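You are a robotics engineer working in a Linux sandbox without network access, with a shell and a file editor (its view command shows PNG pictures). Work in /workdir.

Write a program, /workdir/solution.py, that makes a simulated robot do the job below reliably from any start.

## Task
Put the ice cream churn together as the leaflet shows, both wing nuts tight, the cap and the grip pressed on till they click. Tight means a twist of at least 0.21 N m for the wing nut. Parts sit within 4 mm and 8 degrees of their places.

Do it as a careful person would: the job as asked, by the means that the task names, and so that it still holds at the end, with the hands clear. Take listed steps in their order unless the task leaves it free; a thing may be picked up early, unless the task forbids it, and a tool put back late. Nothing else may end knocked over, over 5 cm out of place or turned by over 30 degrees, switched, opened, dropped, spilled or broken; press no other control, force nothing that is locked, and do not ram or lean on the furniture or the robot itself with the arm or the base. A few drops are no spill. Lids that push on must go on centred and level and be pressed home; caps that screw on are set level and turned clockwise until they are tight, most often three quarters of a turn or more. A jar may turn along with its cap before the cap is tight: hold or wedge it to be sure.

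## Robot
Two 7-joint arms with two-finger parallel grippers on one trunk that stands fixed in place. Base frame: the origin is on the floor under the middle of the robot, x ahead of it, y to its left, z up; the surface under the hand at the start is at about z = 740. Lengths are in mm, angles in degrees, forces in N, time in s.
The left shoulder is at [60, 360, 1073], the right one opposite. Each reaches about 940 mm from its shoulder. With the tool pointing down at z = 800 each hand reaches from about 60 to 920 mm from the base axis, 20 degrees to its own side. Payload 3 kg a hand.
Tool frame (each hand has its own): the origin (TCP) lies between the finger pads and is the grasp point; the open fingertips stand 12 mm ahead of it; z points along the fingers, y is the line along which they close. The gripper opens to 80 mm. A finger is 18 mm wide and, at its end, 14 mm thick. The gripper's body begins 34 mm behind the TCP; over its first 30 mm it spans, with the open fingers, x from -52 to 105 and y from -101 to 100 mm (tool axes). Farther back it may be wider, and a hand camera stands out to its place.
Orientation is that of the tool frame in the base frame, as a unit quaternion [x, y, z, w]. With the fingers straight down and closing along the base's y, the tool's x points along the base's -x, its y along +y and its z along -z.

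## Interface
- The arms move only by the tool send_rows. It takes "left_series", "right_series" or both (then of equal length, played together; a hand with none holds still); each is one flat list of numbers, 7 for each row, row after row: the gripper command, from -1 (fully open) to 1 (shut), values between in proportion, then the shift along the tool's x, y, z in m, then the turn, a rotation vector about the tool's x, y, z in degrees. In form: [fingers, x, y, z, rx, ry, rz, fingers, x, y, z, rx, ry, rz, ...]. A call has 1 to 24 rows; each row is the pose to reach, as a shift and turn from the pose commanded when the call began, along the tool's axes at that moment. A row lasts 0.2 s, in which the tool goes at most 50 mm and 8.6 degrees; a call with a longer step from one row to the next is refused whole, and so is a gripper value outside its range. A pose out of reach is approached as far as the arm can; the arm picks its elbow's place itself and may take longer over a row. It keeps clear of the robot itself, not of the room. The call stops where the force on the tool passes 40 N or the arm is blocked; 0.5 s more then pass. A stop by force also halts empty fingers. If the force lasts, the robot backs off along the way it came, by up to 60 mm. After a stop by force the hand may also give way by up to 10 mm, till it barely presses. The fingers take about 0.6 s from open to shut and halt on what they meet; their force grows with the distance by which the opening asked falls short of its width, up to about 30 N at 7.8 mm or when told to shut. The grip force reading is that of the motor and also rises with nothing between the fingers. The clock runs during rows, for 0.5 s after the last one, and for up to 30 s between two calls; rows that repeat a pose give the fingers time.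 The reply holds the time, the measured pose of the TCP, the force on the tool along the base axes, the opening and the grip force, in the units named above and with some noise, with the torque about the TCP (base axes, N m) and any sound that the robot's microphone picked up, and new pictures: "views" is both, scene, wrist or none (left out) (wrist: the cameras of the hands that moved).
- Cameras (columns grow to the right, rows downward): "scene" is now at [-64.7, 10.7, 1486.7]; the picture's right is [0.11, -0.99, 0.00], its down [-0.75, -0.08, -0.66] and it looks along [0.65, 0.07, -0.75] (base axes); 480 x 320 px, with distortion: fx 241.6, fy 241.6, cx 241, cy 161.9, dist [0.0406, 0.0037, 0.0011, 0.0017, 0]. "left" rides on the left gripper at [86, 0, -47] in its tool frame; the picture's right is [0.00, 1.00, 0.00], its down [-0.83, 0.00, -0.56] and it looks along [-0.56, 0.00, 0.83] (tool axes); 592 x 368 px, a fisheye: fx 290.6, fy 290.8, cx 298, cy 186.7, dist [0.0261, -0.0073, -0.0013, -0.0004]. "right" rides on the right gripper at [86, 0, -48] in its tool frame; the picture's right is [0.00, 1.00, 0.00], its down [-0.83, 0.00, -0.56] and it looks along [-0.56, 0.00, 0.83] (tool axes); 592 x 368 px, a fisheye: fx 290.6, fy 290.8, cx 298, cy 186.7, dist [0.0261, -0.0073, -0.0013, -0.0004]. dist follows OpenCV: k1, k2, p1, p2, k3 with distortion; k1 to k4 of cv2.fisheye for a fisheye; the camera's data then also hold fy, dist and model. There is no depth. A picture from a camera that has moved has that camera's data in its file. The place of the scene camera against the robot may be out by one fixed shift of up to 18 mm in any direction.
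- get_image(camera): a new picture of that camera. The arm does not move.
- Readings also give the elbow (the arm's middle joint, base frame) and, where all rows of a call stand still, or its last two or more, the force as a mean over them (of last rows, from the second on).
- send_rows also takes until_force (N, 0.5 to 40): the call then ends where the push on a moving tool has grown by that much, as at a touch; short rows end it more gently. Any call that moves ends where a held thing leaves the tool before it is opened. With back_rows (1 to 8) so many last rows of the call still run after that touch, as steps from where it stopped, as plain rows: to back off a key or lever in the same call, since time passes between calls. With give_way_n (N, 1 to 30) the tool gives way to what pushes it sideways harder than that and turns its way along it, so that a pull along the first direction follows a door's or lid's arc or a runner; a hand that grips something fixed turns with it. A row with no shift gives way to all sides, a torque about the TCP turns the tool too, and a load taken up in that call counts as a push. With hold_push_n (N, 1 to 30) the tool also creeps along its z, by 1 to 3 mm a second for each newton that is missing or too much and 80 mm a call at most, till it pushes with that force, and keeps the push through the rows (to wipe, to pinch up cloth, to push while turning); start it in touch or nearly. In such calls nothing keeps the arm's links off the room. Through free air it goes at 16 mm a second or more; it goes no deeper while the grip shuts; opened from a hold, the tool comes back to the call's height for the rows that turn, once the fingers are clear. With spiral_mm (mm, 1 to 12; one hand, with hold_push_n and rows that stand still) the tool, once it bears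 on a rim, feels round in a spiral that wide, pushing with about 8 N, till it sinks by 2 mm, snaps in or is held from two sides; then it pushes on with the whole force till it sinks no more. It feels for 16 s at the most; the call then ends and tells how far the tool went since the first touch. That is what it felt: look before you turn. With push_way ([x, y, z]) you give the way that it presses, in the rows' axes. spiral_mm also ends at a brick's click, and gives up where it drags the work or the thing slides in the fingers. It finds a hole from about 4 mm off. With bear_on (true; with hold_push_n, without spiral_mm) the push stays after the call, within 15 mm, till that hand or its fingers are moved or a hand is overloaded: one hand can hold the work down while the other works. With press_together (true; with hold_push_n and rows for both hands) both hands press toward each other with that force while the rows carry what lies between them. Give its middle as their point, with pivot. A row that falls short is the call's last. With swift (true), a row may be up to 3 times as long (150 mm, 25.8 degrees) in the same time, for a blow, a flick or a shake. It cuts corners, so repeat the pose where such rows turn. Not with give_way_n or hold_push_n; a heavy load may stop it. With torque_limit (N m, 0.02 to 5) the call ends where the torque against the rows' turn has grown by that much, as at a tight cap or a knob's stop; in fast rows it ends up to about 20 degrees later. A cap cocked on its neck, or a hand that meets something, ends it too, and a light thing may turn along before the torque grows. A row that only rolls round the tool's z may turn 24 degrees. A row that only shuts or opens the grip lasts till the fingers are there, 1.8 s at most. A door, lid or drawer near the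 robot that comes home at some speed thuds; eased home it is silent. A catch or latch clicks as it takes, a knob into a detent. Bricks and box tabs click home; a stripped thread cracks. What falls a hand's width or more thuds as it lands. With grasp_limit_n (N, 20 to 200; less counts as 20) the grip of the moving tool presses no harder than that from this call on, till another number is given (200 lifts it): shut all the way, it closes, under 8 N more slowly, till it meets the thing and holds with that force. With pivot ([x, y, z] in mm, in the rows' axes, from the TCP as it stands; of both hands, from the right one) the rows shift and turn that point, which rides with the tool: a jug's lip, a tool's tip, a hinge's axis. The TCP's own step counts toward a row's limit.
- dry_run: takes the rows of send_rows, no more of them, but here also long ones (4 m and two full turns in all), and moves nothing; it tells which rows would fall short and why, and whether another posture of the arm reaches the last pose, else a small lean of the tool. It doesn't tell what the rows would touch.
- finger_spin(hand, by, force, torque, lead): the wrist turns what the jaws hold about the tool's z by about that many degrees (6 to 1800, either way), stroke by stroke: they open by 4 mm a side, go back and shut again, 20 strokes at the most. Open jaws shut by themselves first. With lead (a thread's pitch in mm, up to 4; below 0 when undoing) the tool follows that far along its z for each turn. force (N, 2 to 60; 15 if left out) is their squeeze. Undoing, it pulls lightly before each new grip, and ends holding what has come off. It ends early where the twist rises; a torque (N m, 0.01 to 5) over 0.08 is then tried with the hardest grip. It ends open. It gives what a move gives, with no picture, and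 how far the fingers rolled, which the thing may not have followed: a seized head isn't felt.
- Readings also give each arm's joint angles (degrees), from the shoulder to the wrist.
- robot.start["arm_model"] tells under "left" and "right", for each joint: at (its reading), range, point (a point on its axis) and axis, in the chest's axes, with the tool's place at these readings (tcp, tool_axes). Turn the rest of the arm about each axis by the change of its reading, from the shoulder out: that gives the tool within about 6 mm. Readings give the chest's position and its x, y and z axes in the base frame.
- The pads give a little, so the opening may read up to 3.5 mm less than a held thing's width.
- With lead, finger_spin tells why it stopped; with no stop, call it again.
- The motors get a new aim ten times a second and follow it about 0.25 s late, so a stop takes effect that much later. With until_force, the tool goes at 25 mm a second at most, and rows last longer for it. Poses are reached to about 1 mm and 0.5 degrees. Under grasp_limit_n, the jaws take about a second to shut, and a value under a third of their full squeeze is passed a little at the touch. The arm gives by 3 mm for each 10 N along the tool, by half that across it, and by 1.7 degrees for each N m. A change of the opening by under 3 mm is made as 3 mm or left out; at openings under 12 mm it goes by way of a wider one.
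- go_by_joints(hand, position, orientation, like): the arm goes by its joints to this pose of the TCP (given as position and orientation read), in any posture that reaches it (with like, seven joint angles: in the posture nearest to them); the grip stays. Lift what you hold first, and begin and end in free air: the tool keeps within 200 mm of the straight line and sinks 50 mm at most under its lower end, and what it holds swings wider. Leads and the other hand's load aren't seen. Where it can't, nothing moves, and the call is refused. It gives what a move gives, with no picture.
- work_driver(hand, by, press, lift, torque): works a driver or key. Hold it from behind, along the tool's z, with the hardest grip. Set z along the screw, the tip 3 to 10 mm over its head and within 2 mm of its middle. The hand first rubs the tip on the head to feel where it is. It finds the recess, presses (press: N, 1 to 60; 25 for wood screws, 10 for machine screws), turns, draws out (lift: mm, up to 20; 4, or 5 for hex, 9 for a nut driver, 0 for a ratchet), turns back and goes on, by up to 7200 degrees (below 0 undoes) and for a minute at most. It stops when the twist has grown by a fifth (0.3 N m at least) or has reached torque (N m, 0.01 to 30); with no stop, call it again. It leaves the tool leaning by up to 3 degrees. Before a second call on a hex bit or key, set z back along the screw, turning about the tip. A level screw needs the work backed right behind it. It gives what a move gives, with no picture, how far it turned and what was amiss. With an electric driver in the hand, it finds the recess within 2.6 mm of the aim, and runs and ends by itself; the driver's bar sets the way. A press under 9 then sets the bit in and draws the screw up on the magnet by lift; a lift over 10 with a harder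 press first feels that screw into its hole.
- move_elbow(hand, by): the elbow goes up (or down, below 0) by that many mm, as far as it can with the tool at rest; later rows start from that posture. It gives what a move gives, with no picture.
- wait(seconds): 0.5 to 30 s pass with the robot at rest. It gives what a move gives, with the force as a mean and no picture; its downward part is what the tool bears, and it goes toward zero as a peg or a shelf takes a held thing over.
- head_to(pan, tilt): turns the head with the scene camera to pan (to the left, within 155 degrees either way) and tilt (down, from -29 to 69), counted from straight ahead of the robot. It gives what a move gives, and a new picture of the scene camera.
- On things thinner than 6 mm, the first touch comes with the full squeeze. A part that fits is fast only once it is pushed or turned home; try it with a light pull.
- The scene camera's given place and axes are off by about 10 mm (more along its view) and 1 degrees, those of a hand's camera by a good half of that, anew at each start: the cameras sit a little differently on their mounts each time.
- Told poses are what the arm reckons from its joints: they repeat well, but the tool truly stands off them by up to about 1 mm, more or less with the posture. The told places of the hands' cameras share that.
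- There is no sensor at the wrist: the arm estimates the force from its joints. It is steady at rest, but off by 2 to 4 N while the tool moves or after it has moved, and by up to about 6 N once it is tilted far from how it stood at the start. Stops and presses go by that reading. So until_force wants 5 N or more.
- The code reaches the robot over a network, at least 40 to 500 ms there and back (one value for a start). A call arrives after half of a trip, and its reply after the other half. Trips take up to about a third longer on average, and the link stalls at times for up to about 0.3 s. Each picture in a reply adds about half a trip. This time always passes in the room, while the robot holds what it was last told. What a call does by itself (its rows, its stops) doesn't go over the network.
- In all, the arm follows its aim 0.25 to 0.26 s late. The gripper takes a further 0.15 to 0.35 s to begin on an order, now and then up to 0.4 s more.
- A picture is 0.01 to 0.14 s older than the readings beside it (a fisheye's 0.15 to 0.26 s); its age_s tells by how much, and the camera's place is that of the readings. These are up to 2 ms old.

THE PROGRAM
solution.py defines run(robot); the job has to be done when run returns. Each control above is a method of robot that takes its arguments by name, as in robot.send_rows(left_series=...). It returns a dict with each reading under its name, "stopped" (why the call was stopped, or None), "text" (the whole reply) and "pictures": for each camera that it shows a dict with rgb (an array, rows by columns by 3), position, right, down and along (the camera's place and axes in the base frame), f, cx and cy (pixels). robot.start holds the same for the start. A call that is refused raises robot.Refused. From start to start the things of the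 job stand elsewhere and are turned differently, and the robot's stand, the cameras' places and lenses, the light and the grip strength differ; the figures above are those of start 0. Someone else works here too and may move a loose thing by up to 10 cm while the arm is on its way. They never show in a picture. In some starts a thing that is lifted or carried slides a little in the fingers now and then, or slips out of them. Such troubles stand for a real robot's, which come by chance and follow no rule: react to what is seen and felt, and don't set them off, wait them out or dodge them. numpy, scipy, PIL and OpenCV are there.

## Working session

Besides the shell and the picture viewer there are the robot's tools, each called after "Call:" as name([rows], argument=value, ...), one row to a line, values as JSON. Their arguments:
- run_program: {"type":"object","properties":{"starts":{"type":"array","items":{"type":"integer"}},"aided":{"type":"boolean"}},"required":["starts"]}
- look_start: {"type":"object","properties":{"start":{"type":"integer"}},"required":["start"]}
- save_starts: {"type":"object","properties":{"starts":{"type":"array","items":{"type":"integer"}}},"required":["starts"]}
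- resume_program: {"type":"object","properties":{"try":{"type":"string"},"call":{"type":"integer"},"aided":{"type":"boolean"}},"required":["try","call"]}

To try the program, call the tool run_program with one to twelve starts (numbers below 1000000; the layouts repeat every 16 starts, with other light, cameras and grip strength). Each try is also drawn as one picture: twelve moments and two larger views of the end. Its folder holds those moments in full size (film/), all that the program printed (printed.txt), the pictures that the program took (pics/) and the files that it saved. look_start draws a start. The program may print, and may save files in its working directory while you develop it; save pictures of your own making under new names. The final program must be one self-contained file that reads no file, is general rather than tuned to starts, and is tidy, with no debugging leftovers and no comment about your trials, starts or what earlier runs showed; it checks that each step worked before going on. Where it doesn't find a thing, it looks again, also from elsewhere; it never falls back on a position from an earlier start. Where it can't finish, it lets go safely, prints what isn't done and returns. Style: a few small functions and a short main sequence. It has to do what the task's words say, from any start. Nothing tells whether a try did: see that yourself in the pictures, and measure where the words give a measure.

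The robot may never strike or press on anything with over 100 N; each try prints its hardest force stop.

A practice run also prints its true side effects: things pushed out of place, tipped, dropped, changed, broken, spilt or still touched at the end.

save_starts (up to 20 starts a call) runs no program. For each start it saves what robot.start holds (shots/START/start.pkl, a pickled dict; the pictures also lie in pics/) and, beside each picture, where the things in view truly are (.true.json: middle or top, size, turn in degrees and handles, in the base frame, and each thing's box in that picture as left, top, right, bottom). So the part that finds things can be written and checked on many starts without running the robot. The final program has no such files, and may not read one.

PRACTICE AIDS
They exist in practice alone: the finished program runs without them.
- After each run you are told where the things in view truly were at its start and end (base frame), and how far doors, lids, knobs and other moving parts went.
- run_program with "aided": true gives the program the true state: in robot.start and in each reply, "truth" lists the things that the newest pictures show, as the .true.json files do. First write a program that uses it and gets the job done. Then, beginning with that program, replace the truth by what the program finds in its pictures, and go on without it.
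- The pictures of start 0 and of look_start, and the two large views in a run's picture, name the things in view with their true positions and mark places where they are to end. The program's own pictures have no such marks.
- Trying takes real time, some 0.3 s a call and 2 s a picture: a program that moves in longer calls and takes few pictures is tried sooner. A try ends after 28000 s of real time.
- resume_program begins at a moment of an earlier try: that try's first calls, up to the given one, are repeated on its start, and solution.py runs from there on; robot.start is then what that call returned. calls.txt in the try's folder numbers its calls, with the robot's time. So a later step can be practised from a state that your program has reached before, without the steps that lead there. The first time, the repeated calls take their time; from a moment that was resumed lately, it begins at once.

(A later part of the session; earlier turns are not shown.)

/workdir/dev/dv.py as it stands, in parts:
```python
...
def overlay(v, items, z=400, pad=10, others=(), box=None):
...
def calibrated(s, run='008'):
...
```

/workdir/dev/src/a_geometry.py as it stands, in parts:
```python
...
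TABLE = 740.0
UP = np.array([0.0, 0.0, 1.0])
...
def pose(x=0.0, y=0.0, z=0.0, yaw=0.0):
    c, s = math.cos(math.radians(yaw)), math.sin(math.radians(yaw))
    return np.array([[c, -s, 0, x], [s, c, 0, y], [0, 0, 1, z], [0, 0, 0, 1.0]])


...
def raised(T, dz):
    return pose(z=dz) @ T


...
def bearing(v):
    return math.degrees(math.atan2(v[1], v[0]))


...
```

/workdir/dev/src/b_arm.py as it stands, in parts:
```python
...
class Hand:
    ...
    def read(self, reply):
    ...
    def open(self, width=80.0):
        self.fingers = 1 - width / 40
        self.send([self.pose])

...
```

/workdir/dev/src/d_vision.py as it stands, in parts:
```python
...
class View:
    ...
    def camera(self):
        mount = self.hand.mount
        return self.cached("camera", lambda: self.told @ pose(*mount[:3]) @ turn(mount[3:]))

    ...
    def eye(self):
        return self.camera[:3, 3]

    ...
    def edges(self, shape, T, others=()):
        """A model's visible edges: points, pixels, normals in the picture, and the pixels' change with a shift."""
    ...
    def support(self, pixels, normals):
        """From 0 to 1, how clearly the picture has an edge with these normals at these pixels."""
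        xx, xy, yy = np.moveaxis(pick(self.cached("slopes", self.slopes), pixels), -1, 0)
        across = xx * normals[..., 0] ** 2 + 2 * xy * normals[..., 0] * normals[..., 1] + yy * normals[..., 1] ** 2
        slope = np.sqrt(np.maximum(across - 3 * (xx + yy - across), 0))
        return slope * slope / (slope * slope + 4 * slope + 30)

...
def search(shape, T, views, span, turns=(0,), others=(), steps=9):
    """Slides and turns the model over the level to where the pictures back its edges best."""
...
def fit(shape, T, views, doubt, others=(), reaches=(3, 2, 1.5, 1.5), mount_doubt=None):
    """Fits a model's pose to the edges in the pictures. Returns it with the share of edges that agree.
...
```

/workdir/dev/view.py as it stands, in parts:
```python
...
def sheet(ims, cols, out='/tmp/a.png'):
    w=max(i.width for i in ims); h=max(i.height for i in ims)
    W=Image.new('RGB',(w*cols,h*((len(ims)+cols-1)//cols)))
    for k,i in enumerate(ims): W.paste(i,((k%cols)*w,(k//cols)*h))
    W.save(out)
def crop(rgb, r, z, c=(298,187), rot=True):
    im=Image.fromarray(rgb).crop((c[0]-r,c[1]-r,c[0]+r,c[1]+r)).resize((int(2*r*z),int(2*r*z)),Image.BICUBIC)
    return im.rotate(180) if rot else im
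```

```bash
cd /workdir/dev; cat src/c_shapes.py src/d_vision.py
```

```text
# ---------------------------------------------------------------- models of the parts

def stencil(loops):
    """A test for whether 2D points lie well inside an outline; further loops are holes in it."""
    low = np.min(loops[0], axis=0) - 1
    size = np.ceil((np.max(loops[0], axis=0) + 1 - low) * 5).astype(int)
    mask = np.zeros(size[::-1], np.uint8)
    cv2.fillPoly(mask, [np.round((np.array(loop) - low) * 5).astype(np.int32) for loop in loops], 1)
    mask = cv2.erode(mask, np.ones((5, 5), np.uint8)).astype(bool)

    def inside(u, v):
        i = np.clip((u - low[0]) * 5 + 0.5, 0, size[0] - 1).astype(int)
        return mask[np.clip((v - low[1]) * 5 + 0.5, 0, size[1] - 1).astype(int), i]
    return inside


def spread(a, b, step):
    n = max(1, round(np.linalg.norm(np.subtract(b, a)) / step))
    return a + ((np.arange(n) + 0.5) / n)[:, None] * np.subtract(b, a)


def edge(a, b, normal1, normal2, step):
    """Rows of point, tangent and the normals of both faces along a straight edge."""
    tangent = np.subtract(b, a) / np.linalg.norm(np.subtract(b, a))
    return [[p, tangent, normal1, normal2] for p in spread(a, b, step)]


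def lathe(outline, step, x=0.0):
    """A turned solid; the outline of (radius, height) corners runs anticlockwise."""
    corners = np.array([[r, 0, z] for r, z in outline], float)
    runs = np.roll(corners, -1, axis=0) - corners
    normals = np.c_[runs[:, 2], runs[:, 1], -runs[:, 0]] / np.linalg.norm(runs, axis=1)[:, None]
    rows = []
    for i, corner in enumerate(corners):
        ring = np.array([corner, [0, 1, 0], normals[i - 1], normals[i]])
        count = max(12, round(2 * math.pi * corner[0] / step)) if corner[0] > 0 else 0
        rows += [apply(pose(yaw=360 * k / count), ring) for k in range(count)]
        if normals[i][0] > 0.3:
            sides = [apply(pose(yaw=a), normals[i]) for a in (-5, 5)]
            seam = np.array(edge(corner, corner + runs[i], *sides, step))
            rows += [row for a in range(0, 360, 10) for row in apply(pose(yaw=a), seam)]
    rows = np.array(rows)
    rows[:, 0, 0] += x
    flat = stencil([outline + [(-r, z) for r, z in outline[::-1]]] if outline[0][0] == 0 else [outline])
    return rows, lambda p: flat(np.hypot(p[..., 0] - x, p[..., 1]), p[..., 2])


def prism(loops, bottom, top, step, frame=np.eye(4)):
    """An extruded solid; the first loop runs anticlockwise, and so do the holes that follow it."""
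    rows = []
    for k, loop in enumerate(loops):
        corners = np.c_[loop, np.zeros(len(loop))]
        runs = np.roll(corners, -1, axis=0) - corners
        normals = np.cross(runs, UP) / np.linalg.norm(runs, axis=1)[:, None] * (-1 if k else 1)
        for i, corner in enumerate(corners):
            for z, face in ((bottom, -UP), (top, UP)):
                rows += edge(corner + z * UP, corner + runs[i] + z * UP, normals[i], face, step)
            rows += edge(corner + bottom * UP, corner + top * UP, normals[i - 1], normals[i], step)
    rows = np.array(rows) @ frame[:3, :3].T
    rows[:, 0] += frame[:3, 3]
    flat, back = stencil(loops), inverse(frame)

    def inside(points):
        p = apply(back, points)
        return flat(p[..., 0], p[..., 1]) & (p[..., 2] > bottom + 0.3) & (p[..., 2] < top - 0.3)
    return rows, inside


def disc(radius, x=0.0, count=24):
    return [(x + radius * math.cos(a), radius * math.sin(a)) for a in np.arange(count) * 2 * math.pi / count]


def oblong(x0, x1, half):
    return [(x0, -half), (x1, -half), (x1, half), (x0, half)]


def pin(radius, bottom, top, x=0.0):
    return lathe([(0, bottom), (radius, bottom), (radius, top - 0.8), (radius - 0.8, top), (0, top)], 1.5, x)


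class Shape:
    """A rigid part: the edges that a camera can see, and the room that it takes."""

    def __init__(self, *solids):
        self.tests = [inside for _, inside in solids]
        self.points, self.tangents, *self.normals = np.concatenate([rows for rows, _ in solids]).swapaxes(0, 1)
        self.crease = (self.normals[0] * self.normals[1]).sum(1) < 0.75
        self.low, self.high = self.points.min(0), self.points.max(0)
        self.middle = (self.low + self.high) / 2
        self.radius = float(np.linalg.norm(self.points - self.middle, axis=1).max())
        cloud = np.random.default_rng(0).uniform(self.low, self.high, (20000, 3))
        self.cloud = cloud[self.inside(cloud)][:400]

    def inside(self, points):
        return np.any([test(points) for test in self.tests], axis=0)

    def hides(self, T, points, eye):
        """Which points the part, standing at T, hides from the eye."""
        start = apply(inverse(T), points)
        way = apply(inverse(T), eye) - start
        way /= np.linalg.norm(way, axis=1)[:, None]
        with np.errstate(divide="ignore", invalid="ignore"):
            ends = np.sort([(self.low - start) / way, (self.high - start) / way], axis=0)
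        near, far = np.maximum(ends[0].max(1), 0.5), ends[1].min(1)
        hidden = far > near
        depth = near[hidden, None] + (far - near)[hidden, None] * np.linspace(0, 1, 36) ** 1.5
        hidden[hidden] = self.inside(start[hidden, None] + depth[..., None] * way[hidden, None]).any(1)
        return hidden

    def edges(self, T, eye, others=()):
        """The points and tangents of the edges in sight, and which of them are outlines."""
        to_eye = apply(inverse(T), eye) - self.points
        first, second = ((n * to_eye).sum(1) > 0 for n in self.normals)
        outline = first != second
        keep = np.flatnonzero(outline | (self.crease & first))
        for shape, at in [(self, T), *others]:
            keep = keep[~shape.hides(at, apply(T, self.points[keep]), eye)]
        return apply(T, self.points[keep]), self.tangents[keep] @ T[:3, :3].T, outline[keep]


STUD = 95.0
CRANK_PIN = 59.5
WING = [(5.5, 2.5), (13.0, 6.0), (16.5, 14.0), (15.0, 19.0), (11.0, 20.0), (8.5, 18.0), (4.5, 10.5)]
PADDLE = [oblong(4, 34.5, 35), [(5.5, -29), (28.5, -29), (28.5, -3), (5.5, -3)],
          [(5.5, 3), (28.5, 3), (28.5, 29), (5.5, 29)]]
YOKE = [(112, -11.5), (112, 11.5), (20, 22), (-20, 22), (-112, 11.5), (-112, -11.5), (-20, -22), (20, -22)]
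ARM = [(10, -9), (10, 9)][::-1] + [(CRANK_PIN + y, -x) for x, y in disc(9, count=12)[:7]]

TUB = Shape(
    lathe([(0, 0), (72, 0), (82, 124.5), (73, 124.5), (63.7, 14), (0, 14)], 7),
    lathe([(43, 13), (47.2, 13), (47.2, 24.5), (43, 24.5)], 7),
    *(prism([oblong(80.2, 108, 12)], 135.5, 138.7, 4, pose(yaw=yaw)) for yaw in (0, 180)),
    *(pin(3, 138, 164, x) for x in (-STUD, STUD)))
SHAPES = {
    "can": Shape(lathe([(0, 0), (40, 0), (40, 104.5), (37.3, 104.5), (37.3, 4), (0, 4)], 5)),
    "dasher": Shape(
        lathe([(0, 0), (5.5, 0), (5.5, 142), (0, 142)], 4), prism([oblong(-4, 4, 4)], 141, 160, 2.5), pin(3, 159, 168),
        *(prism(PADDLE, -1.6, 1.6, 5, pose(z=35, yaw=yaw) @ turn([90, 0, 0])) for yaw in (0, 90, 180, 270))),
    "lid": Shape(lathe([(6.2, 0), (36, 0), (36, 4), (41, 4), (41, 8), (12.3, 9), (12.3, 24), (6.2, 24)], 3)),
    "yoke": Shape(prism([YOKE, disc(10.3), disc(3.5, STUD, 12), disc(3.5, -STUD, 12)], 0, 12, 5)),
    "nut": Shape(lathe([(3, 0), (7.5, 0), (5.5, 11), (3, 11)], 1.5),
                 *(prism([WING], -1.8, 1.8, 1.5, pose(yaw=yaw) @ turn([90, 0, 0])) for yaw in (0, 180))),
    "bush": Shape(lathe([(6, 0), (10, 0), (10, 12), (15, 12), (15, 20), (6, 20)], 2)),
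    "crank": Shape(prism([disc(13, count=36), oblong(-4.4, 4.4, 4.4)], 0, 16, 2), prism([ARM], 0, 7, 3),
                   pin(3.5, 6, 38, CRANK_PIN)),
    "cap": Shape(lathe([(0, 0), (10, 0), (10, 13), (6, 17), (0, 17)], 1.5)),
    "grip": Shape(lathe([(3.8, 0), (9, 0), (12.5, 12), (12.5, 36), (9.5, 40), (3.8, 40)][:5] + [(0.1, 40), (0.1, 30), (3.8, 30)], 2)),
}


# ---------------------------------------------------------------- measuring in pictures

FINGER = [[(x, y, z) for x in (-9, 9) for y in (0, 14) for z in (-6, 12)],
          [(x, y, z) for x in (-10, 10) for y, z in ((8, -6), (15, -6), (14, -40), (28, -40), (27, -24))]]


class View:
    """A picture from a hand's fisheye camera, with the hand's state at that moment."""

    def __init__(self, picture, hand):
        self.hand, self.tool, self.width, self.load = hand, hand.pose, hand.width, hand.load
        self.rgb = picture["rgb"]
        self.image = cv2.GaussianBlur(np.sqrt(self.rgb.astype(np.float32) + 8) * 16, (0, 0), 0.6)
        self.told = np.eye(4)
        axes = np.array([picture["right"], picture["down"], picture["along"]]).T
        self.told[:3, :3], self.told[:3, 3] = Rotation.from_matrix(axes).as_matrix(), picture["position"]
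        self.focal = np.array([picture["f"], picture["fy"]])
        self.centre = np.array([picture["cx"], picture["cy"]])
        self.lens = np.r_[picture["dist"][::-1], 1]
        self.cache = {}

    def cached(self, name, make):
        key = (name, self.hand.mount.tobytes() if name in ("camera", "open") else None)
        if key not in self.cache:
            self.cache[key] = make()
        return self.cache[key]

    @property
    def camera(self):
        mount = self.hand.mount
        return self.cached("camera", lambda: self.told @ pose(*mount[:3]) @ turn(mount[3:]))

    @property
    def eye(self):
        return self.camera[:3, 3]

    def project(self, points):
        p = (points - self.eye) @ self.camera[:3, :3]
        r = np.hypot(p[..., 0], p[..., 1]) + 1e-9
        angle = np.arctan2(r, p[..., 2])
        return p[..., :2] * (angle * np.polyval(self.lens, angle ** 2) / r)[..., None] * self.focal + self.centre

    def on_level(self, pixels, z):
        """Where the rays through the pixels meet a level plane."""
        m = (np.asarray(pixels, float) - self.centre) / self.focal
        angle = bent = np.hypot(m[..., 0], m[..., 1]) + 1e-9
        for _ in range(5):
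            angle = bent / np.polyval(self.lens, angle ** 2)
        rays = np.concatenate([m * (np.sin(angle) / bent)[..., None], np.cos(angle)[..., None]], -1)
        rays = rays @ self.camera[:3, :3].T
        return self.eye + rays * ((z - self.eye[2]) / np.minimum(rays[..., 2], -0.05))[..., None]

    def open_mask(self):
        """The pixels that are neither at the border nor behind a finger."""
        rows, columns = np.indices(self.rgb.shape[:2])
        mask = (np.hypot(columns - self.centre[0], rows - self.centre[1]) < 1.07 * self.focal[0]).astype(np.uint8)
        for piece, side in itertools.product(FINGER, (-1, 1)):
            corners = (np.array(piece) + [0, self.width / 2, 0]) * [1, side, 1]
            cv2.fillConvexPoly(mask, cv2.convexHull(self.project(apply(self.tool, corners)).astype(np.int32)), 0)
        return cv2.erode(mask, np.ones((7, 7), np.uint8), borderValue=0)

    def shows(self, pixels):
        return pick(self.cached("open", self.open_mask), pixels, cv2.INTER_NEAREST) > 0

    def slopes(self):
        dx, dy = (cv2.Sobel(self.image, cv2.CV_32F, *order, scale=0.125) for order in ((1, 0), (0, 1)))
        return np.dstack([(dx * dx).sum(2), (dx * dy).sum(2), (dy * dy).sum(2)])

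    def edges(self, shape, T, others=()):
        """A model's visible edges: points, pixels, normals in the picture, and the pixels' change with a shift."""
        others = [*others, (self.load.shape, self.tool @ self.load.grasp)] if self.load else others
        points, tangents, outline = shape.edges(T, self.eye, [o for o in others if o[0] is not shape])
        pixels = self.project(points)
        keep = self.shows(pixels) if len(points) else outline
        points, tangents, outline, pixels = points[keep], tangents[keep], outline[keep], pixels[keep]
        shift = np.stack([self.project(points + 0.1 * axis) - pixels for axis in np.eye(3)], -1) / 0.1
        along = np.einsum("nij,nj->ni", shift, tangents)
        normals = along[:, ::-1] * [-1, 1] / (np.linalg.norm(along, axis=1)[:, None] + 1e-9)
        return points, pixels, normals, shift, np.where(outline, 1.0, 0.4)

    def support(self, pixels, normals):
        """From 0 to 1, how clearly the picture has an edge with these normals at these pixels."""
        xx, xy, yy = np.moveaxis(pick(self.cached("slopes", self.slopes), pixels), -1, 0)
        across = xx * normals[..., 0] ** 2 + 2 * xy * normals[..., 0] * normals[..., 1] + yy * normals[..., 1] ** 2
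        slope = np.sqrt(np.maximum(across - 3 * (xx + yy - across), 0))
        return slope * slope / (slope * slope + 4 * slope + 30)

    def nearest_edges(self, pixels, normals, reach):
        """How far along its normal each pixel is from an edge in the picture, and how clear that edge is."""
        steps = np.arange(-reach - 1, reach + 1.01, 0.25)
        lines = pixels[:, None] + steps[:, None] * normals[:, None]
        aside = normals[:, None, ::-1] * [-1, 1]
        profile = sum(pick(self.image, lines + k * aside, cv2.INTER_CUBIC) for k in (-0.8, 0, 0.8)) / 3
        slope = np.linalg.norm(profile[:, 4:] - profile[:, :-4], axis=2)
        before, here, after, steps = slope[:, :-2], slope[:, 1:-1], slope[:, 2:], steps[3:-3]
        merit = ((here >= before) & (here > after)) * np.sqrt(here) * np.exp(-(steps / reach) ** 2)
        best = (np.arange(len(pixels)), merit.argmax(1))
        bend = np.minimum(before[best] - 2 * here[best] + after[best], -1e-6)
        offset = steps[best[1]] + np.clip(0.125 * (before[best] - after[best]) / bend, -0.2, 0.2)
        return offset, (merit[best] > 0) * np.clip((here[best] - 2.5) / 8, 0, 1)


def pick(image, pixels, way=cv2.INTER_LINEAR):
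    """An image's values at an array of pixels."""
    grid = pixels.astype(np.float32).reshape(-1, *pixels.shape[-2:])
    if grid.size == 0:
        return np.zeros(pixels.shape[:-1] + image.shape[2:], image.dtype)
    return cv2.remap(image, grid, None, way).reshape(pixels.shape[:-1] + image.shape[2:])


def about(point, T):
    """The motion T with its rotation taken about a point."""
    return pose(*point) @ T @ pose(*-np.asarray(point))


def search(shape, T, views, span, turns=(0,), others=(), steps=9):
    """Slides and turns the model over the level to where the pictures back its edges best."""
    line = np.linspace(-span, span, 2 * steps + 1)
    shifts = np.array([(x, y, 0) for x in line for y in line])
    best = (0.0, T)
    for angle in turns:
        turned = about(apply(T, shape.middle), pose(yaw=angle)) @ T
        total, count = np.zeros(len(shifts)), 10.0
        for view in views:
            _, pixels, normals, shift, weight = view.edges(shape, turned, others)
            total += view.support(pixels + np.einsum("nij,sj->sni", shift, shifts), normals) @ weight
            count += weight.sum()
        if total.max() / count > best[0]:
            best = (total.max() / count, pose(*shifts[total.argmax()]) @ turned)
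    return best[1]


def fit(shape, T, views, doubt, others=(), reaches=(3, 2, 1.5, 1.5), mount_doubt=None):
    """Fits a model's pose to the edges in the pictures. Returns it with the share of edges that agree.

    doubt is how far the pose may be off: a shift and a turn about the base axes. With mount_doubt
    the camera's place on its hand is fitted too.
    """
    doubt = np.r_[doubt, np.zeros(6) if mount_doubt is None else mount_doubt] + 1e-4
    total, agreed = np.zeros(12), 0.0
    for reach in reaches:
        middle, rows = apply(T, shape.middle), []
        for view in views:
            points, pixels, normals, shift, weight = view.edges(shape, T, others)
            offset, clear = view.nearest_edges(pixels, normals, reach)
            along, axes = np.einsum("ni,nij->nj", normals, shift), view.camera[:3, :3]
            rows.append(np.c_[along, np.radians(np.cross(points - middle, along)), -along @ axes,
                              -np.radians(np.cross(points - view.eye, along)) @ axes, offset, clear, weight])
        rows = np.concatenate(rows)
        J, (offset, clear, weight) = rows[:, :12], rows[:, 12:].T
        step = np.zeros(12)
        for _ in range(8):
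            trust = 4 * clear * weight / (1 + ((offset - J @ step) / (0.4 * reach)) ** 2) ** 2
            step = np.linalg.solve((J.T * trust) @ J + np.diag(doubt ** -2), (J.T * trust) @ offset - total / doubt ** 2)
        total += step
        T = pose(*step[:3]) @ about(middle, turn(step[3:6])) @ T
        if mount_doubt is not None:
            views[0].hand.mount = views[0].hand.mount + step[6:]
        agreed = float((clear * weight)[abs(offset - J @ step) < 0.7].sum() / (weight.sum() + 5))
    return T, agreed
```

```bash
cd /workdir/dev; cat dv.py t_cal.py view.py e6.py; ls /workdir /workdir/runs /workdir/shots/0
```

```text
import pickle, time, glob, sys, os
from PIL import Image
from view import sheet
for f in sorted(glob.glob('/workdir/dev/src/[a-y]_*.py')): exec(compile(open(f).read(), f, 'exec'))
np.set_printoptions(precision=2, suppress=True, linewidth=200)
class FH:
    def __init__(s, side): s.side = side; s.mount = np.zeros(6); s.load = None
def mkview(d, H):
    h = H[d['side']]; h.pose = d['pose']; h.width = d['width']; h.load = None
    return View(d['pic'], h)
def hands(): return {'left': FH('left'), 'right': FH('right')}
NAMES = {'churn tub': 'tub', 'cream can': 'can', 'churn dasher': 'dasher', 'can lid': 'lid', 'churn yoke': 'yoke', 'bearing bush': 'bush', 'churn crank': 'crank', 'wing nut': 'nut', 'shaft cap': 'cap', 'crank grip': 'grip'}
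def shape_of(n): return TUB if n == 'tub' else SHAPES[n]
def true_pose(t):
    n = NAMES[t['name']]; S = shape_of(n)
    R = pose(yaw=t['yaw']) @ (turn([0, -t['tilt'], 0]) if n == 'grip' else turn([t['tilt'], 0, 0]))
    return pose(*(np.array(t['centre']) - R[:3, :3] @ S.middle + (0.5 * UP if n in ('can', 'cap', 'grip') else 0))) @ R
def overlay(v, items, z=400, pad=10, others=(), box=None):
    uv = np.concatenate([v.edges(S, T, others)[1] for S, T in items] + [np.zeros((0, 2))])
    if box is None:
        if not len(uv): return Image.new('RGB', (z, z))
        lo = np.maximum(uv.min(0) - pad, 0).astype(int); hi = np.minimum(uv.max(0) + pad, [592, 368]).astype(int)
    else: lo, hi = np.array(box[:2]), np.array(box[2:])
    im = v.rgb[lo[1]:hi[1], lo[0]:hi[0]]; k = z / max(im.shape[:2])
    im = cv2.resize(im, None, fx=k, fy=k, interpolation=cv2.INTER_CUBIC)
    for p in (uv - lo + 0.5) * k - 0.5: cv2.circle(im, (int(p[0] * 16), int(p[1] * 16)), 16, (255, 0, 255), -1, cv2.LINE_AA, 4)
    return Image.fromarray(im).rotate(180)
def calibrated(s, run='008'):
    o = pickle.load(open(f'/workdir/runs/{run}_start{s}/over.pkl', 'rb')); H = hands()
    over = [mkview(d, H) for d in o['over']]; cal = [mkview(d, H) for d in o['cal']]
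    T0 = true_pose([t for t in o['truth'] if t['name'] == 'churn tub'][0]); res = []
    for side in H:
        V = [v for v in cal if v.hand is H[side]]
        T, a = fit(TUB, T0, V, [5, 5, 0, 0, 0, 3], reaches=(12, 10, 8, 6, 4, 3, 2, 2, 1.5, 1.5), mount_doubt=[5, 5, 5, .6, .6, .6])
        res.append((T, a, V))
    return o, H, over, cal, T0, res
t0 = __import__('time').time()
from dv import *
print('load', time.time() - t0)
for s in range(12):
    t = time.time(); o, H, over, cal, T0, res = calibrated(s)
    for (T, a, V), h in zip(res, H.values()):
        per = np.array([fit(TUB, T, [v], [2, 2, 2, 0, 0, 1])[0][:3, 3] - T[:3, 3] for v in V])
        print(s, h.side[0], h.mount, T[:2, 3] - T0[:2, 3], round(a, 2), per.std(0))
print(time.time() - t)
import pickle, sys, numpy as np
from PIL import Image
def sheet(ims, cols, out='/tmp/a.png'):
    w=max(i.width for i in ims); h=max(i.height for i in ims)
    W=Image.new('RGB',(w*cols,h*((len(ims)+cols-1)//cols)))
    for k,i in enumerate(ims): W.paste(i,((k%cols)*w,(k//cols)*h))
    W.save(out)
def crop(rgb, r, z, c=(298,187), rot=True):
    im=Image.fromarray(rgb).crop((c[0]-r,c[1]-r,c[0]+r,c[1]+r)).resize((int(2*r*z),int(2*r*z)),Image.BICUBIC)
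    return im.rotate(180) if rot else im
import pickle
class View:
    def __init__(s, pic, hand): s.d = dict(pic=pic, pose=hand.pose.copy(), width=hand.width, side=hand.side, q=hand.joints)
def run(robot):
    np.set_printoptions(precision=1, suppress=True)
    H = [Hand(robot, 'left'), Hand(robot, 'right')]
    tub = [t for t in robot.start['truth'] if t['name'] == 'churn tub'][0]['centre']
    out = dict(truth=robot.start['truth'], over=[], cal=[])
    park = lambda h: tool_at(330, h.chain.sign * 480, 1120)
    for h in H: h.move(park(h))
    for h in H:
        for y in (350, 100):
            T = tool_at(570, h.chain.sign * y, 1100, 0, -20)
            h.follow([T, T]); out['over'].append(h.look().d)
        s = h.chain.shoulder; d = np.array(tub)[:2] - s[:2]; az = bearing(d); far = np.linalg.norm(d)
        for dyaw, z, pitch in ((0, 985, 0), (-70, 1000, -5), (70, 1000, -5), (0, 1010, 15), (0, 1000, -20)):
            for back in range(0, 400, 20):
                c = np.array([tub[0], tub[1], z]) - back * heading(az)
                yaw = az + dyaw * (1 - min(back, 200) / 400)
                T = tool_at(*(c - heading(yaw) * pitch * 3.0), yaw, pitch)
                q = h.chain.solve(T)
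                if q is not None and h.chain.slack(q) > 20: break
            mid = tool_at(*((h.pose[:3, 3] + T[:3, 3]) / 2), (h.chain.yaw(h.pose) + h.chain.yaw(T)) / 2)
            st = h.follow([mid, T, T]); out['cal'].append(h.look().d)
            print(h.side, back, st, q, h.joints, h.pose[:3, 3] - T[:3, 3])
        h.move(raised(h.pose, 60)); h.move(park(h)); print(h.joints)
    out['truth'] = robot.get_image(camera='scene')['truth']
    pickle.dump(out, open('over.pkl', 'wb'))
/workdir:
dev
pics
runs
shots
solution.py
start0

/workdir/runs:
002_start1
003_start0
004_start13
005_start4
006_start0
007_start0
008_start0
008_start1
008_start10
008_start11
008_start2
008_start3
008_start4
008_start5
008_start6
008_start7
008_start8
008_start9

/workdir/shots/0:
pics
start.pkl
```

View /workdir/start0/pics/000_scene.png

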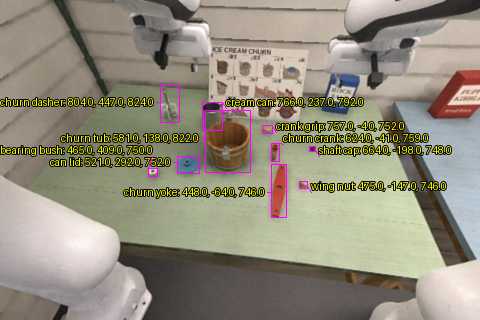

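```bash
cd /workdir/dev; cat > t1.py <<'E'
from dv import *
o = pickle.load(open('/workdir/runs/008_start2/over.pkl', 'rb'))
ims=[Image.fromarray(d['pic']['rgb']).rotate(180) for d in o['over']]
sheet(ims,2)
for t in o['truth']: print({k:v for k,v in t.items() if k in('name','centre','size','yaw','tilt')})
E
python3 t1.py
```

```text
{'name': 'churn tub', 'centre': [521.0, 21.0, 822.0], 'size': [216.0, 164.0, 164.0], 'yaw': -177.0, 'tilt': 0}
{'name': 'cream can', 'centre': [735.0, 110.0, 792.0], 'size': [80.0, 80.0, 105.0], 'yaw': 38.0, 'tilt': 0}
{'name': 'churn dasher', 'centre': [760.0, 243.0, 824.0], 'size': [70.0, 70.0, 168.0], 'yaw': -149.0, 'tilt': 0}
{'name': 'can lid', 'centre': [558.0, 226.0, 752.0], 'size': [86.0, 82.0, 24.0], 'yaw': 131.0, 'tilt': 0}
{'name': 'churn yoke', 'centre': [650.0, -248.0, 746.0], 'size': [224.0, 44.0, 12.0], 'yaw': -85.0, 'tilt': 0}
{'name': 'bearing bush', 'centre': [730.0, 350.0, 750.0], 'size': [32.0, 30.0, 20.0], 'yaw': 133.0, 'tilt': 0}
{'name': 'churn crank', 'centre': [772.0, -141.0, 759.0], 'size': [82.0, 26.0, 38.0], 'yaw': -21.0, 'tilt': 0}
{'name': 'wing nut', 'centre': [470.0, -187.0, 746.0], 'size': [33.0, 15.0, 20.0], 'yaw': -46.0, 'tilt': 100}
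{'name': 'wing nut', 'centre': [731.0, -209.0, 746.0], 'size': [33.0, 15.0, 20.0], 'yaw': -126.0, 'tilt': 100}
{'name': 'shaft cap', 'centre': [763.0, -29.0, 748.0], 'size': [20.0, 20.0, 17.0], 'yaw': -14.0, 'tilt': 0}
{'name': 'crank grip', 'centre': [579.0, -239.0, 752.0], 'size': [25.0, 25.0, 40.0], 'yaw': 157.0, 'tilt': 90}
```

View /tmp/a.png

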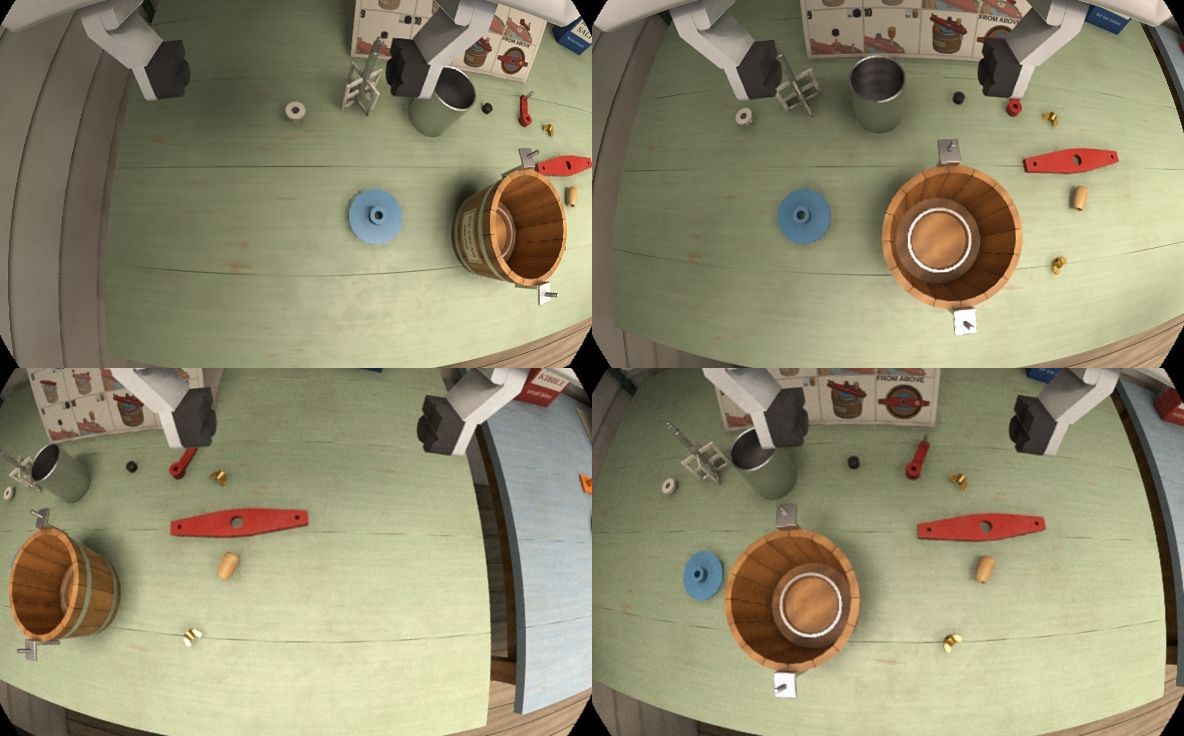

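```bash
cd /workdir/dev; cat > t1.py <<'E'
from dv import *
c = pickle.load(open('/workdir/runs/004_start13/close.pkl', 'rb'))
print(type(c), {k:(len(v) if hasattr(v,'__len__') else v) for k,v in c.items()})
k=list(c)[1]; print(k, type(c[k]), type(c[k][0]), c[k][0].keys() if hasattr(c[k][0],'keys') else [type(x) for x in c[k][0]])
E
python3 t1.py; cat e3.py; ls /workdir/runs/004_start13 /workdir/runs/004_start13/pics | head -80; ls /workdir/runs/002_start1 /workdir/runs/003_start0 /workdir/runs/003_start0/pics
```

```text
<class 'dict'> {'dasher': 4, 'dasher_b': 2, 'lid': 3, 'bush': 3, 'nut': 3, 'crank': 4, 'grip': 5, 'cap': 2, 'yoke': 2, 'can': 2, 'tub': 4}
dasher_b <class 'list'> <class 'dict'> dict_keys(['position', 'right', 'down', 'along', 'f', 'cx', 'cy', 'fy', 'dist', 'model', 'age_s', 'rgb'])
def run(robot):
    L = Arm(robot, 'left'); Rr = Arm(robot, 'right')
    out = {}
    # right hand looks at the left gripper from its side
    L.move([560, 200, 1100], down(0))
    out['side'] = []
    def shot():
        pic = Rr.snap(); out['side'].append((pic, L.p, L.R, L.w, L.q, Rr.p, Rr.R))
    Rr.move([560, -200, 1120], down(90, 45))
    Rr.look_at([560, 200, 1150], 380, 90, 56); shot()
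    L.move(None, down(-90)); shot()
    L.grip(); shot()
    L.grip(80)
    L.move(None, down(0))
    Rr.look_at([560, 200, 1120], 260, 90, 56); shot()
    L.move(None, down(-45)); shot()
    L.move([560, 150, 1100], down(-90)); shot()
    Rr.move([500, -300, 1100], down(0))
    L.move([600, 250, 950], down(0))
    out['fing'] = []
    for w in (80, 60, 40, 20, 0):
        L.grip(w); out['fing'].append((L.snap(), L.p, L.R, L.w))
        print(L.rep['text'])
    L.grip(80)
    # turns about the last joint over the tub
    out['cal'] = []
    for A, B, park in ((L, Rr, [450, -400, 1100]), (Rr, L, [450, 450, 1100])):
        B.move(park, down(0))
        A.move([560, 18, 1080], down(0))
        for z, yaws in ((1020, (0, -45, -90, 45, 90)),):
            for yaw in yaws:
                A.move([560, 18, z], down(yaw), hold=1)
                out['cal'].append((A.side, A.snap(), A.p, A.R, A.q)); print(A.p, A.q)
        for (dx, dy, z, yaw, pitch) in ((50, 0, 980, 0, -20), (-60, 0, 1000, 0, 15), (0, 70, 1000, 0, 0), (0, -70, 1000, 0, 0), (0, 0, 1100, 0, 0)):
            A.move([560 + dx, 18 + dy, z], down(yaw, pitch), hold=1)
            out['cal'].append((A.side, A.snap(), A.p, A.R, A.q)); print(A.p, A.q)
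    print(robot.dry_run(right_series=[-1, 0.6, 0, 0.1, 0, 0, 0]))
    pickle.dump(out, open('g.pkl', 'wb'))
/workdir/runs/004_start13:
calls.txt
close.pkl
film
film.png
pics
printed.txt
solution.py

/workdir/runs/004_start13/pics:
000_left.json
000_left.png
000_right.json
000_right.png
000_scene.json
000_scene.png
004_left.json
004_left.png
007_left.json
007_left.png
010_left.json
010_left.png
012_left.json
012_left.png
017_left.json
017_left.png
019_left.json
019_left.png
024_left.json
024_left.png
026_left.json
026_left.png
029_left.json
029_left.png
034_left.json
034_left.png
036_left.json
036_left.png
039_left.json
039_left.png
044_left.json
044_left.png
046_left.json
046_left.png
049_left.json
049_left.png
057_right.json
057_right.png
059_right.json
059_right.png
061_right.json
061_right.png
064_right.json
064_right.png
069_right.json
069_right.png
071_right.json
071_right.png
074_right.json
074_right.png
076_right.json
076_right.png
079_right.json
079_right.png
084_right.json
084_right.png
086_right.json
086_right.png
091_right.json
091_right.png
093_right.json
093_right.png
099_right.json
099_right.png
101_right.json
101_right.png
106_right.json
106_right.png
108_right.json
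108_right.png
/workdir/runs/002_start1:
pics

/workdir/runs/003_start0:
calls.txt
film
film.png
pics
printed.txt
solution.py

/workdir/runs/003_start0/pics:
000_left.json
000_left.png
000_right.json
000_right.png
000_scene.json
000_scene.png
003_left.json
003_left.png
004_left.json
004_left.png
007_left.json
007_left.png
009_left.json
009_left.png
011_left.json
011_left.png
013_left.json
013_left.png
016_left.json
016_left.png
018_left.json
018_left.png
```

```bash
cd /workdir/dev; cat > t1.py <<'E'
from dv import *
from view import crop
c = pickle.load(open('/workdir/runs/004_start13/close.pkl', 'rb'))
ims=[]
for k in ('nut','grip','crank','cap','bush','lid'):
    for p in c[k]: ims.append(crop(p['rgb'],80,1.8))
sheet(ims,5)
E
python3 t1.py; ls /workdir/pics
```

```text
(no output)
```

View /tmp/a.png

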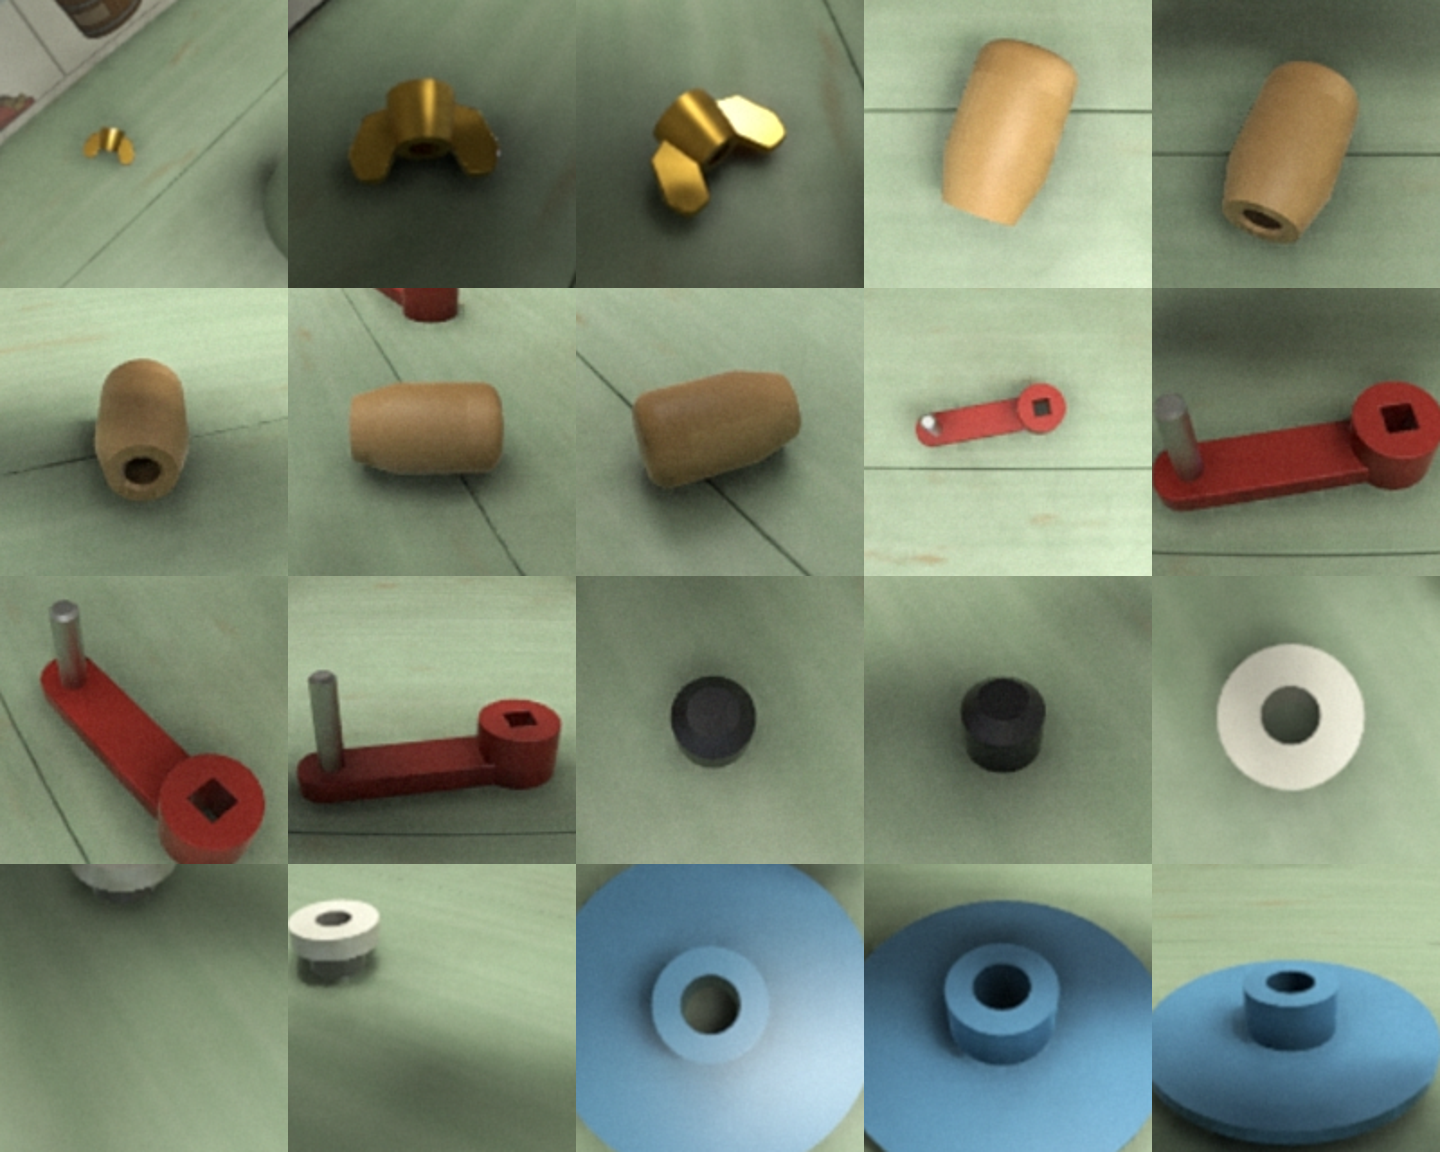

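```bash
cd /workdir/dev; python3 - <<'E'
import re
s=open('src/d_vision.py').read()
a=s.index('def search('); b=s.index('def fit(')
s=s[:a]+'''def search(shape, poses, views, span, others=(), steps=9):
    """Slides each pose over the level. Returns where the pictures back the model's edges best."""
    line = np.linspace(-span, span, 2 * steps + 1)
    shifts = np.array([(x, y, 0) for x in line for y in line])
    best = (-1.0, None)
    for T in poses:
        total, count = np.zeros(len(shifts)), 10.0
        for view in views:
            _, pixels, normals, shift, weight = view.edges(shape, T, others)
            total += view.support(pixels + (shift @ shifts.T).transpose(2, 0, 1), normals) @ weight
            count += weight.sum()
        if total.max() / count > best[0]:
            best = (total.max() / count, pose(*shifts[total.argmax()]) @ T)
    return best[1]


'''+s[b:]
s+='''

def calibrate(T, views):
    """Finds where a camera sits on its hand from pictures of the tub. Returns the tub's pose and the fit's merit."""
    hand, rows, places = views[0].hand, [np.c_[np.zeros((3, 2)), np.eye(3) / 30]], [np.zeros(3)]
    for view in views:
        seen = search(TUB, [raised(T, dz) for dz in range(-20, 21, 4)], [view], 18, steps=12)
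        seen, _ = fit(TUB, seen, [view], [3, 3, 3, 0.5, 0.5, 3])
        rows.append(np.c_[np.eye(3)[:, :2], -view.camera[:3, :3]])
        places.append(seen[:3, 3] - TABLE * UP)
    x, y, *shift = np.linalg.lstsq(np.concatenate(rows), np.concatenate(places), rcond=None)[0]
    hand.mount = hand.mount + np.r_[shift, 0, 0, 0]
    return fit(TUB, pose(x, y, TABLE, bearing(seen[:3, 0])), views, [3, 3, 0, 0, 0, 3], reaches=(4, 3, 3, 2, 2, 1.5, 1.5),
               mount_doubt=[3, 3, 3, 0.8, 0.8, 0.8])
'''
open('src/d_vision.py','w').write(s)
s=open('dv.py').read()
s=s.replace("T, a = fit(TUB, T0, V, [5, 5, 0, 0, 0, 3], reaches=(12, 10, 8, 6, 4, 3, 2, 2, 1.5, 1.5), mount_doubt=[5, 5, 5, .6, .6, .6])","T, a = calibrate(pose(5,-4,0) @ T0 @ pose(yaw=1.5), V)")
open('dv.py','w').write(s)
E
python3 t_cal.py
```

```text
load 0.5671536922454834
0 l [ 0.49  4.56 -0.28  0.22  0.21 -0.05] [ 0.26 -0.01] 0.74 [0.18 0.12 0.39]
0 r [-1.56  0.8  -3.94  0.25  0.07 -0.1 ] [0.02 1.35] 0.67 [0.16 0.22 0.26]
1 l [  1.92  -7.55 -17.16  -0.64   0.04   0.47] [ 0.04 -0.57] 0.72 [0.14 0.14 0.23]
1 r [-3.58  0.97  0.68 -0.5  -0.4  -0.65] [ 1.81 -0.74] 0.57 [0.05 0.11 0.4 ]
2 l [ -3.67   0.86 -10.36  -0.04   0.44   0.08] [0.25 0.25] 0.68 [0.45 0.29 0.42]
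2 r [ 8.22 -4.67 -5.76 -0.3   0.6  -0.98] [-0.34 -1.17] 0.52 [0.19 0.37 0.42]
3 l [ 8.35  0.89  1.48 -0.08  0.16  0.08] [-0.05 -1.28] 0.71 [0.2  0.15 0.13]
3 r [-1.02  3.18  0.49 -0.32  0.24  0.23] [-1.08  0.48] 0.62 [0.33 0.17 0.34]
4 l [ 1.77 -3.12 -2.06 -0.03 -0.25  0.24] [0.53 0.69] 0.7 [0.23 0.2  0.15]
4 r [ 1.43 -2.05  1.5   0.28 -0.22 -0.29] [0.39 1.17] 0.73 [0.2  0.19 0.28]
5 l [-1.76  4.54 11.37 -0.23  0.5  -0.02] [0.74 0.06] 0.67 [0.43 0.19 0.17]
5 r [ 0.25  3.7  -4.53  0.28  0.23 -0.15] [1.33 0.28] 0.67 [0.16 0.11 0.1 ]
6 l [ 0.45  0.98 -8.08  0.53  0.32  0.38] [-0.79 -0.86] 0.7 [0.15 0.14 0.21]
6 r [ 5.81 -2.09 -5.87 -0.18  0.44  0.37] [0.   0.64] 0.75 [0.1  0.14 0.18]
7 l [  2.35  -5.89 -14.15  -0.35  -0.03   0.31] [-0.11  0.67] 0.7 [0.27 0.1  0.15]
7 r [ 1.68 -1.47 -1.42 -0.71  0.34 -0.22] [ 0.32 -0.97] 0.75 [0.07 0.12 0.16]
8 l [ 3.05  3.79 12.29 -0.24  0.33  0.06] [-0.03  0.49] 0.78 [0.18 0.1  0.12]
8 r [ 1.39 -2.52 -3.4  -0.65  0.29 -0.1 ] [-0.55 -1.08] 0.58 [0.24 0.03 0.62]
9 l [-6.26 -5.87 -1.6  -0.03 -0.07  0.02] [0.66 0.39] 0.6 [0.13 0.14 0.32]
9 r [-1.37 -3.19 -1.14 -0.43  0.35  0.48] [-0.34 -0.18] 0.77 [0.12 0.09 0.31]
10 l [ 10.48  -4.63 -10.47   0.28  -0.26   0.35] [-0.35  0.11] 0.62 [0.22 0.18 0.26]
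10 r [-1.64  0.72  4.9   0.38  0.1  -0.43] [ 0.08 -1.05] 0.54 [0.16 0.11 0.29]
11 l [ 3.03  1.51 -3.41 -0.29 -0.03  0.01] [0.44 0.82] 0.7 [0.3  0.21 0.14]
11 r [ 5.15  3.15 -4.38  0.33  1.05 -0.05] [-0.88 -0.66] 0.75 [0.13 0.06 0.22]
4.023159027099609
```

```bash
cd /workdir/dev; cat > t1.py <<'E'
from dv import *
ims=[]
for s,k in ((2,1),(10,1)):
    o, H, over, cal, T0, res = calibrated(s)
    T,a,V=res[k]
    ims+=[overlay(v,[(TUB,T)],z=520) for v in (V[0],V[1],V[4])]
sheet(ims,3)
E
python3 t1.py
```

```text
(no output)
```

View /tmp/a.png

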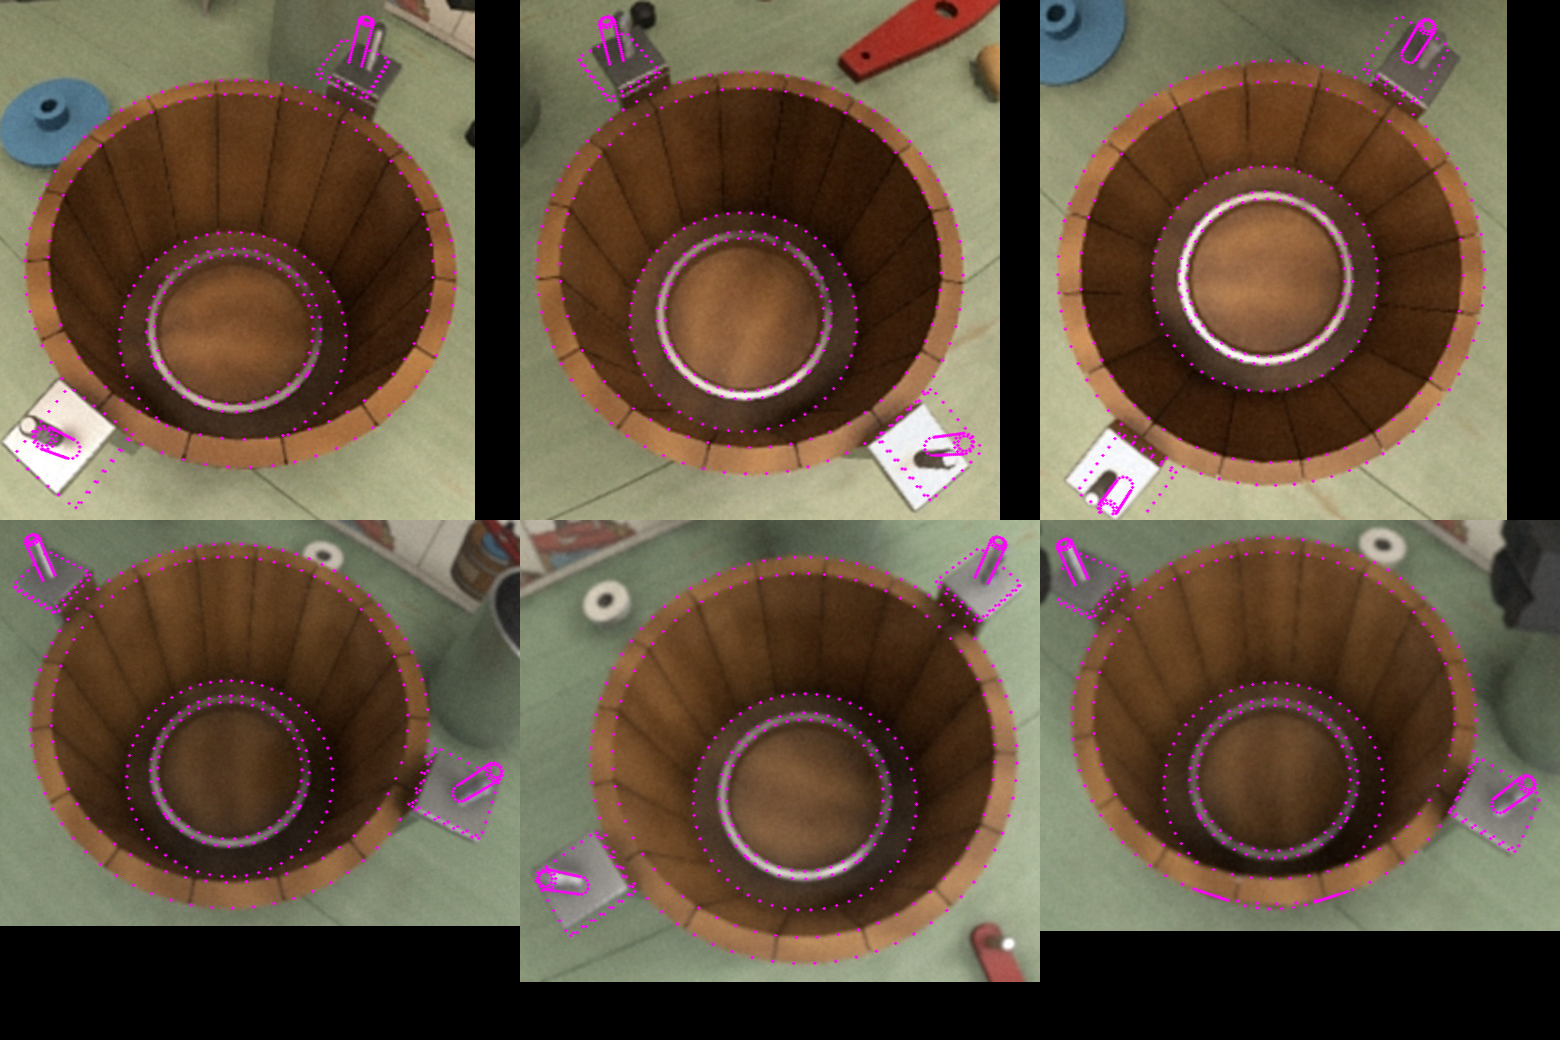

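```bash
cd /workdir/dev; python3 - <<'E'
s=open('src/d_vision.py').read()
s=s.replace('''    return fit(TUB, pose(x, y, TABLE, bearing(seen[:3, 0])), views, [3, 3, 0, 0, 0, 3], reaches=(4, 3, 3, 2, 2, 1.5, 1.5),
               mount_doubt=[3, 3, 3, 0.8, 0.8, 0.8])
''','''    T = search(TUB, [pose(x, y, TABLE, bearing(T[:3, 0]) + yaw) for yaw in range(-8, 9)], views, 2, steps=2)
    return fit(TUB, T, views, [3, 3, 0, 0, 0, 2], reaches=(4, 3, 3, 2, 2, 1.5, 1.5), mount_doubt=[3] * 3 + [0.8] * 3)
''')
open('src/d_vision.py','w').write(s)
E
python3 t_cal.py | awk '{print $1,$2,$(NF-3),$(NF-4)}' | tr '\n' ';'
cat > t1.py <<'E'
from dv import *
ims=[]
for s in range(12):
    o = pickle.load(open(f'/workdir/runs/008_start{s}/over.pkl', 'rb'))
    ims.append(Image.fromarray(o['over'][1 if s%2 else 3]['pic']['rgb']).rotate(180))
sheet(ims,3)
E
python3 t1.py
```

```text
awk: cmd. line:1: (FILENAME=- FNR=1) fatal: attempt to access field -1
```

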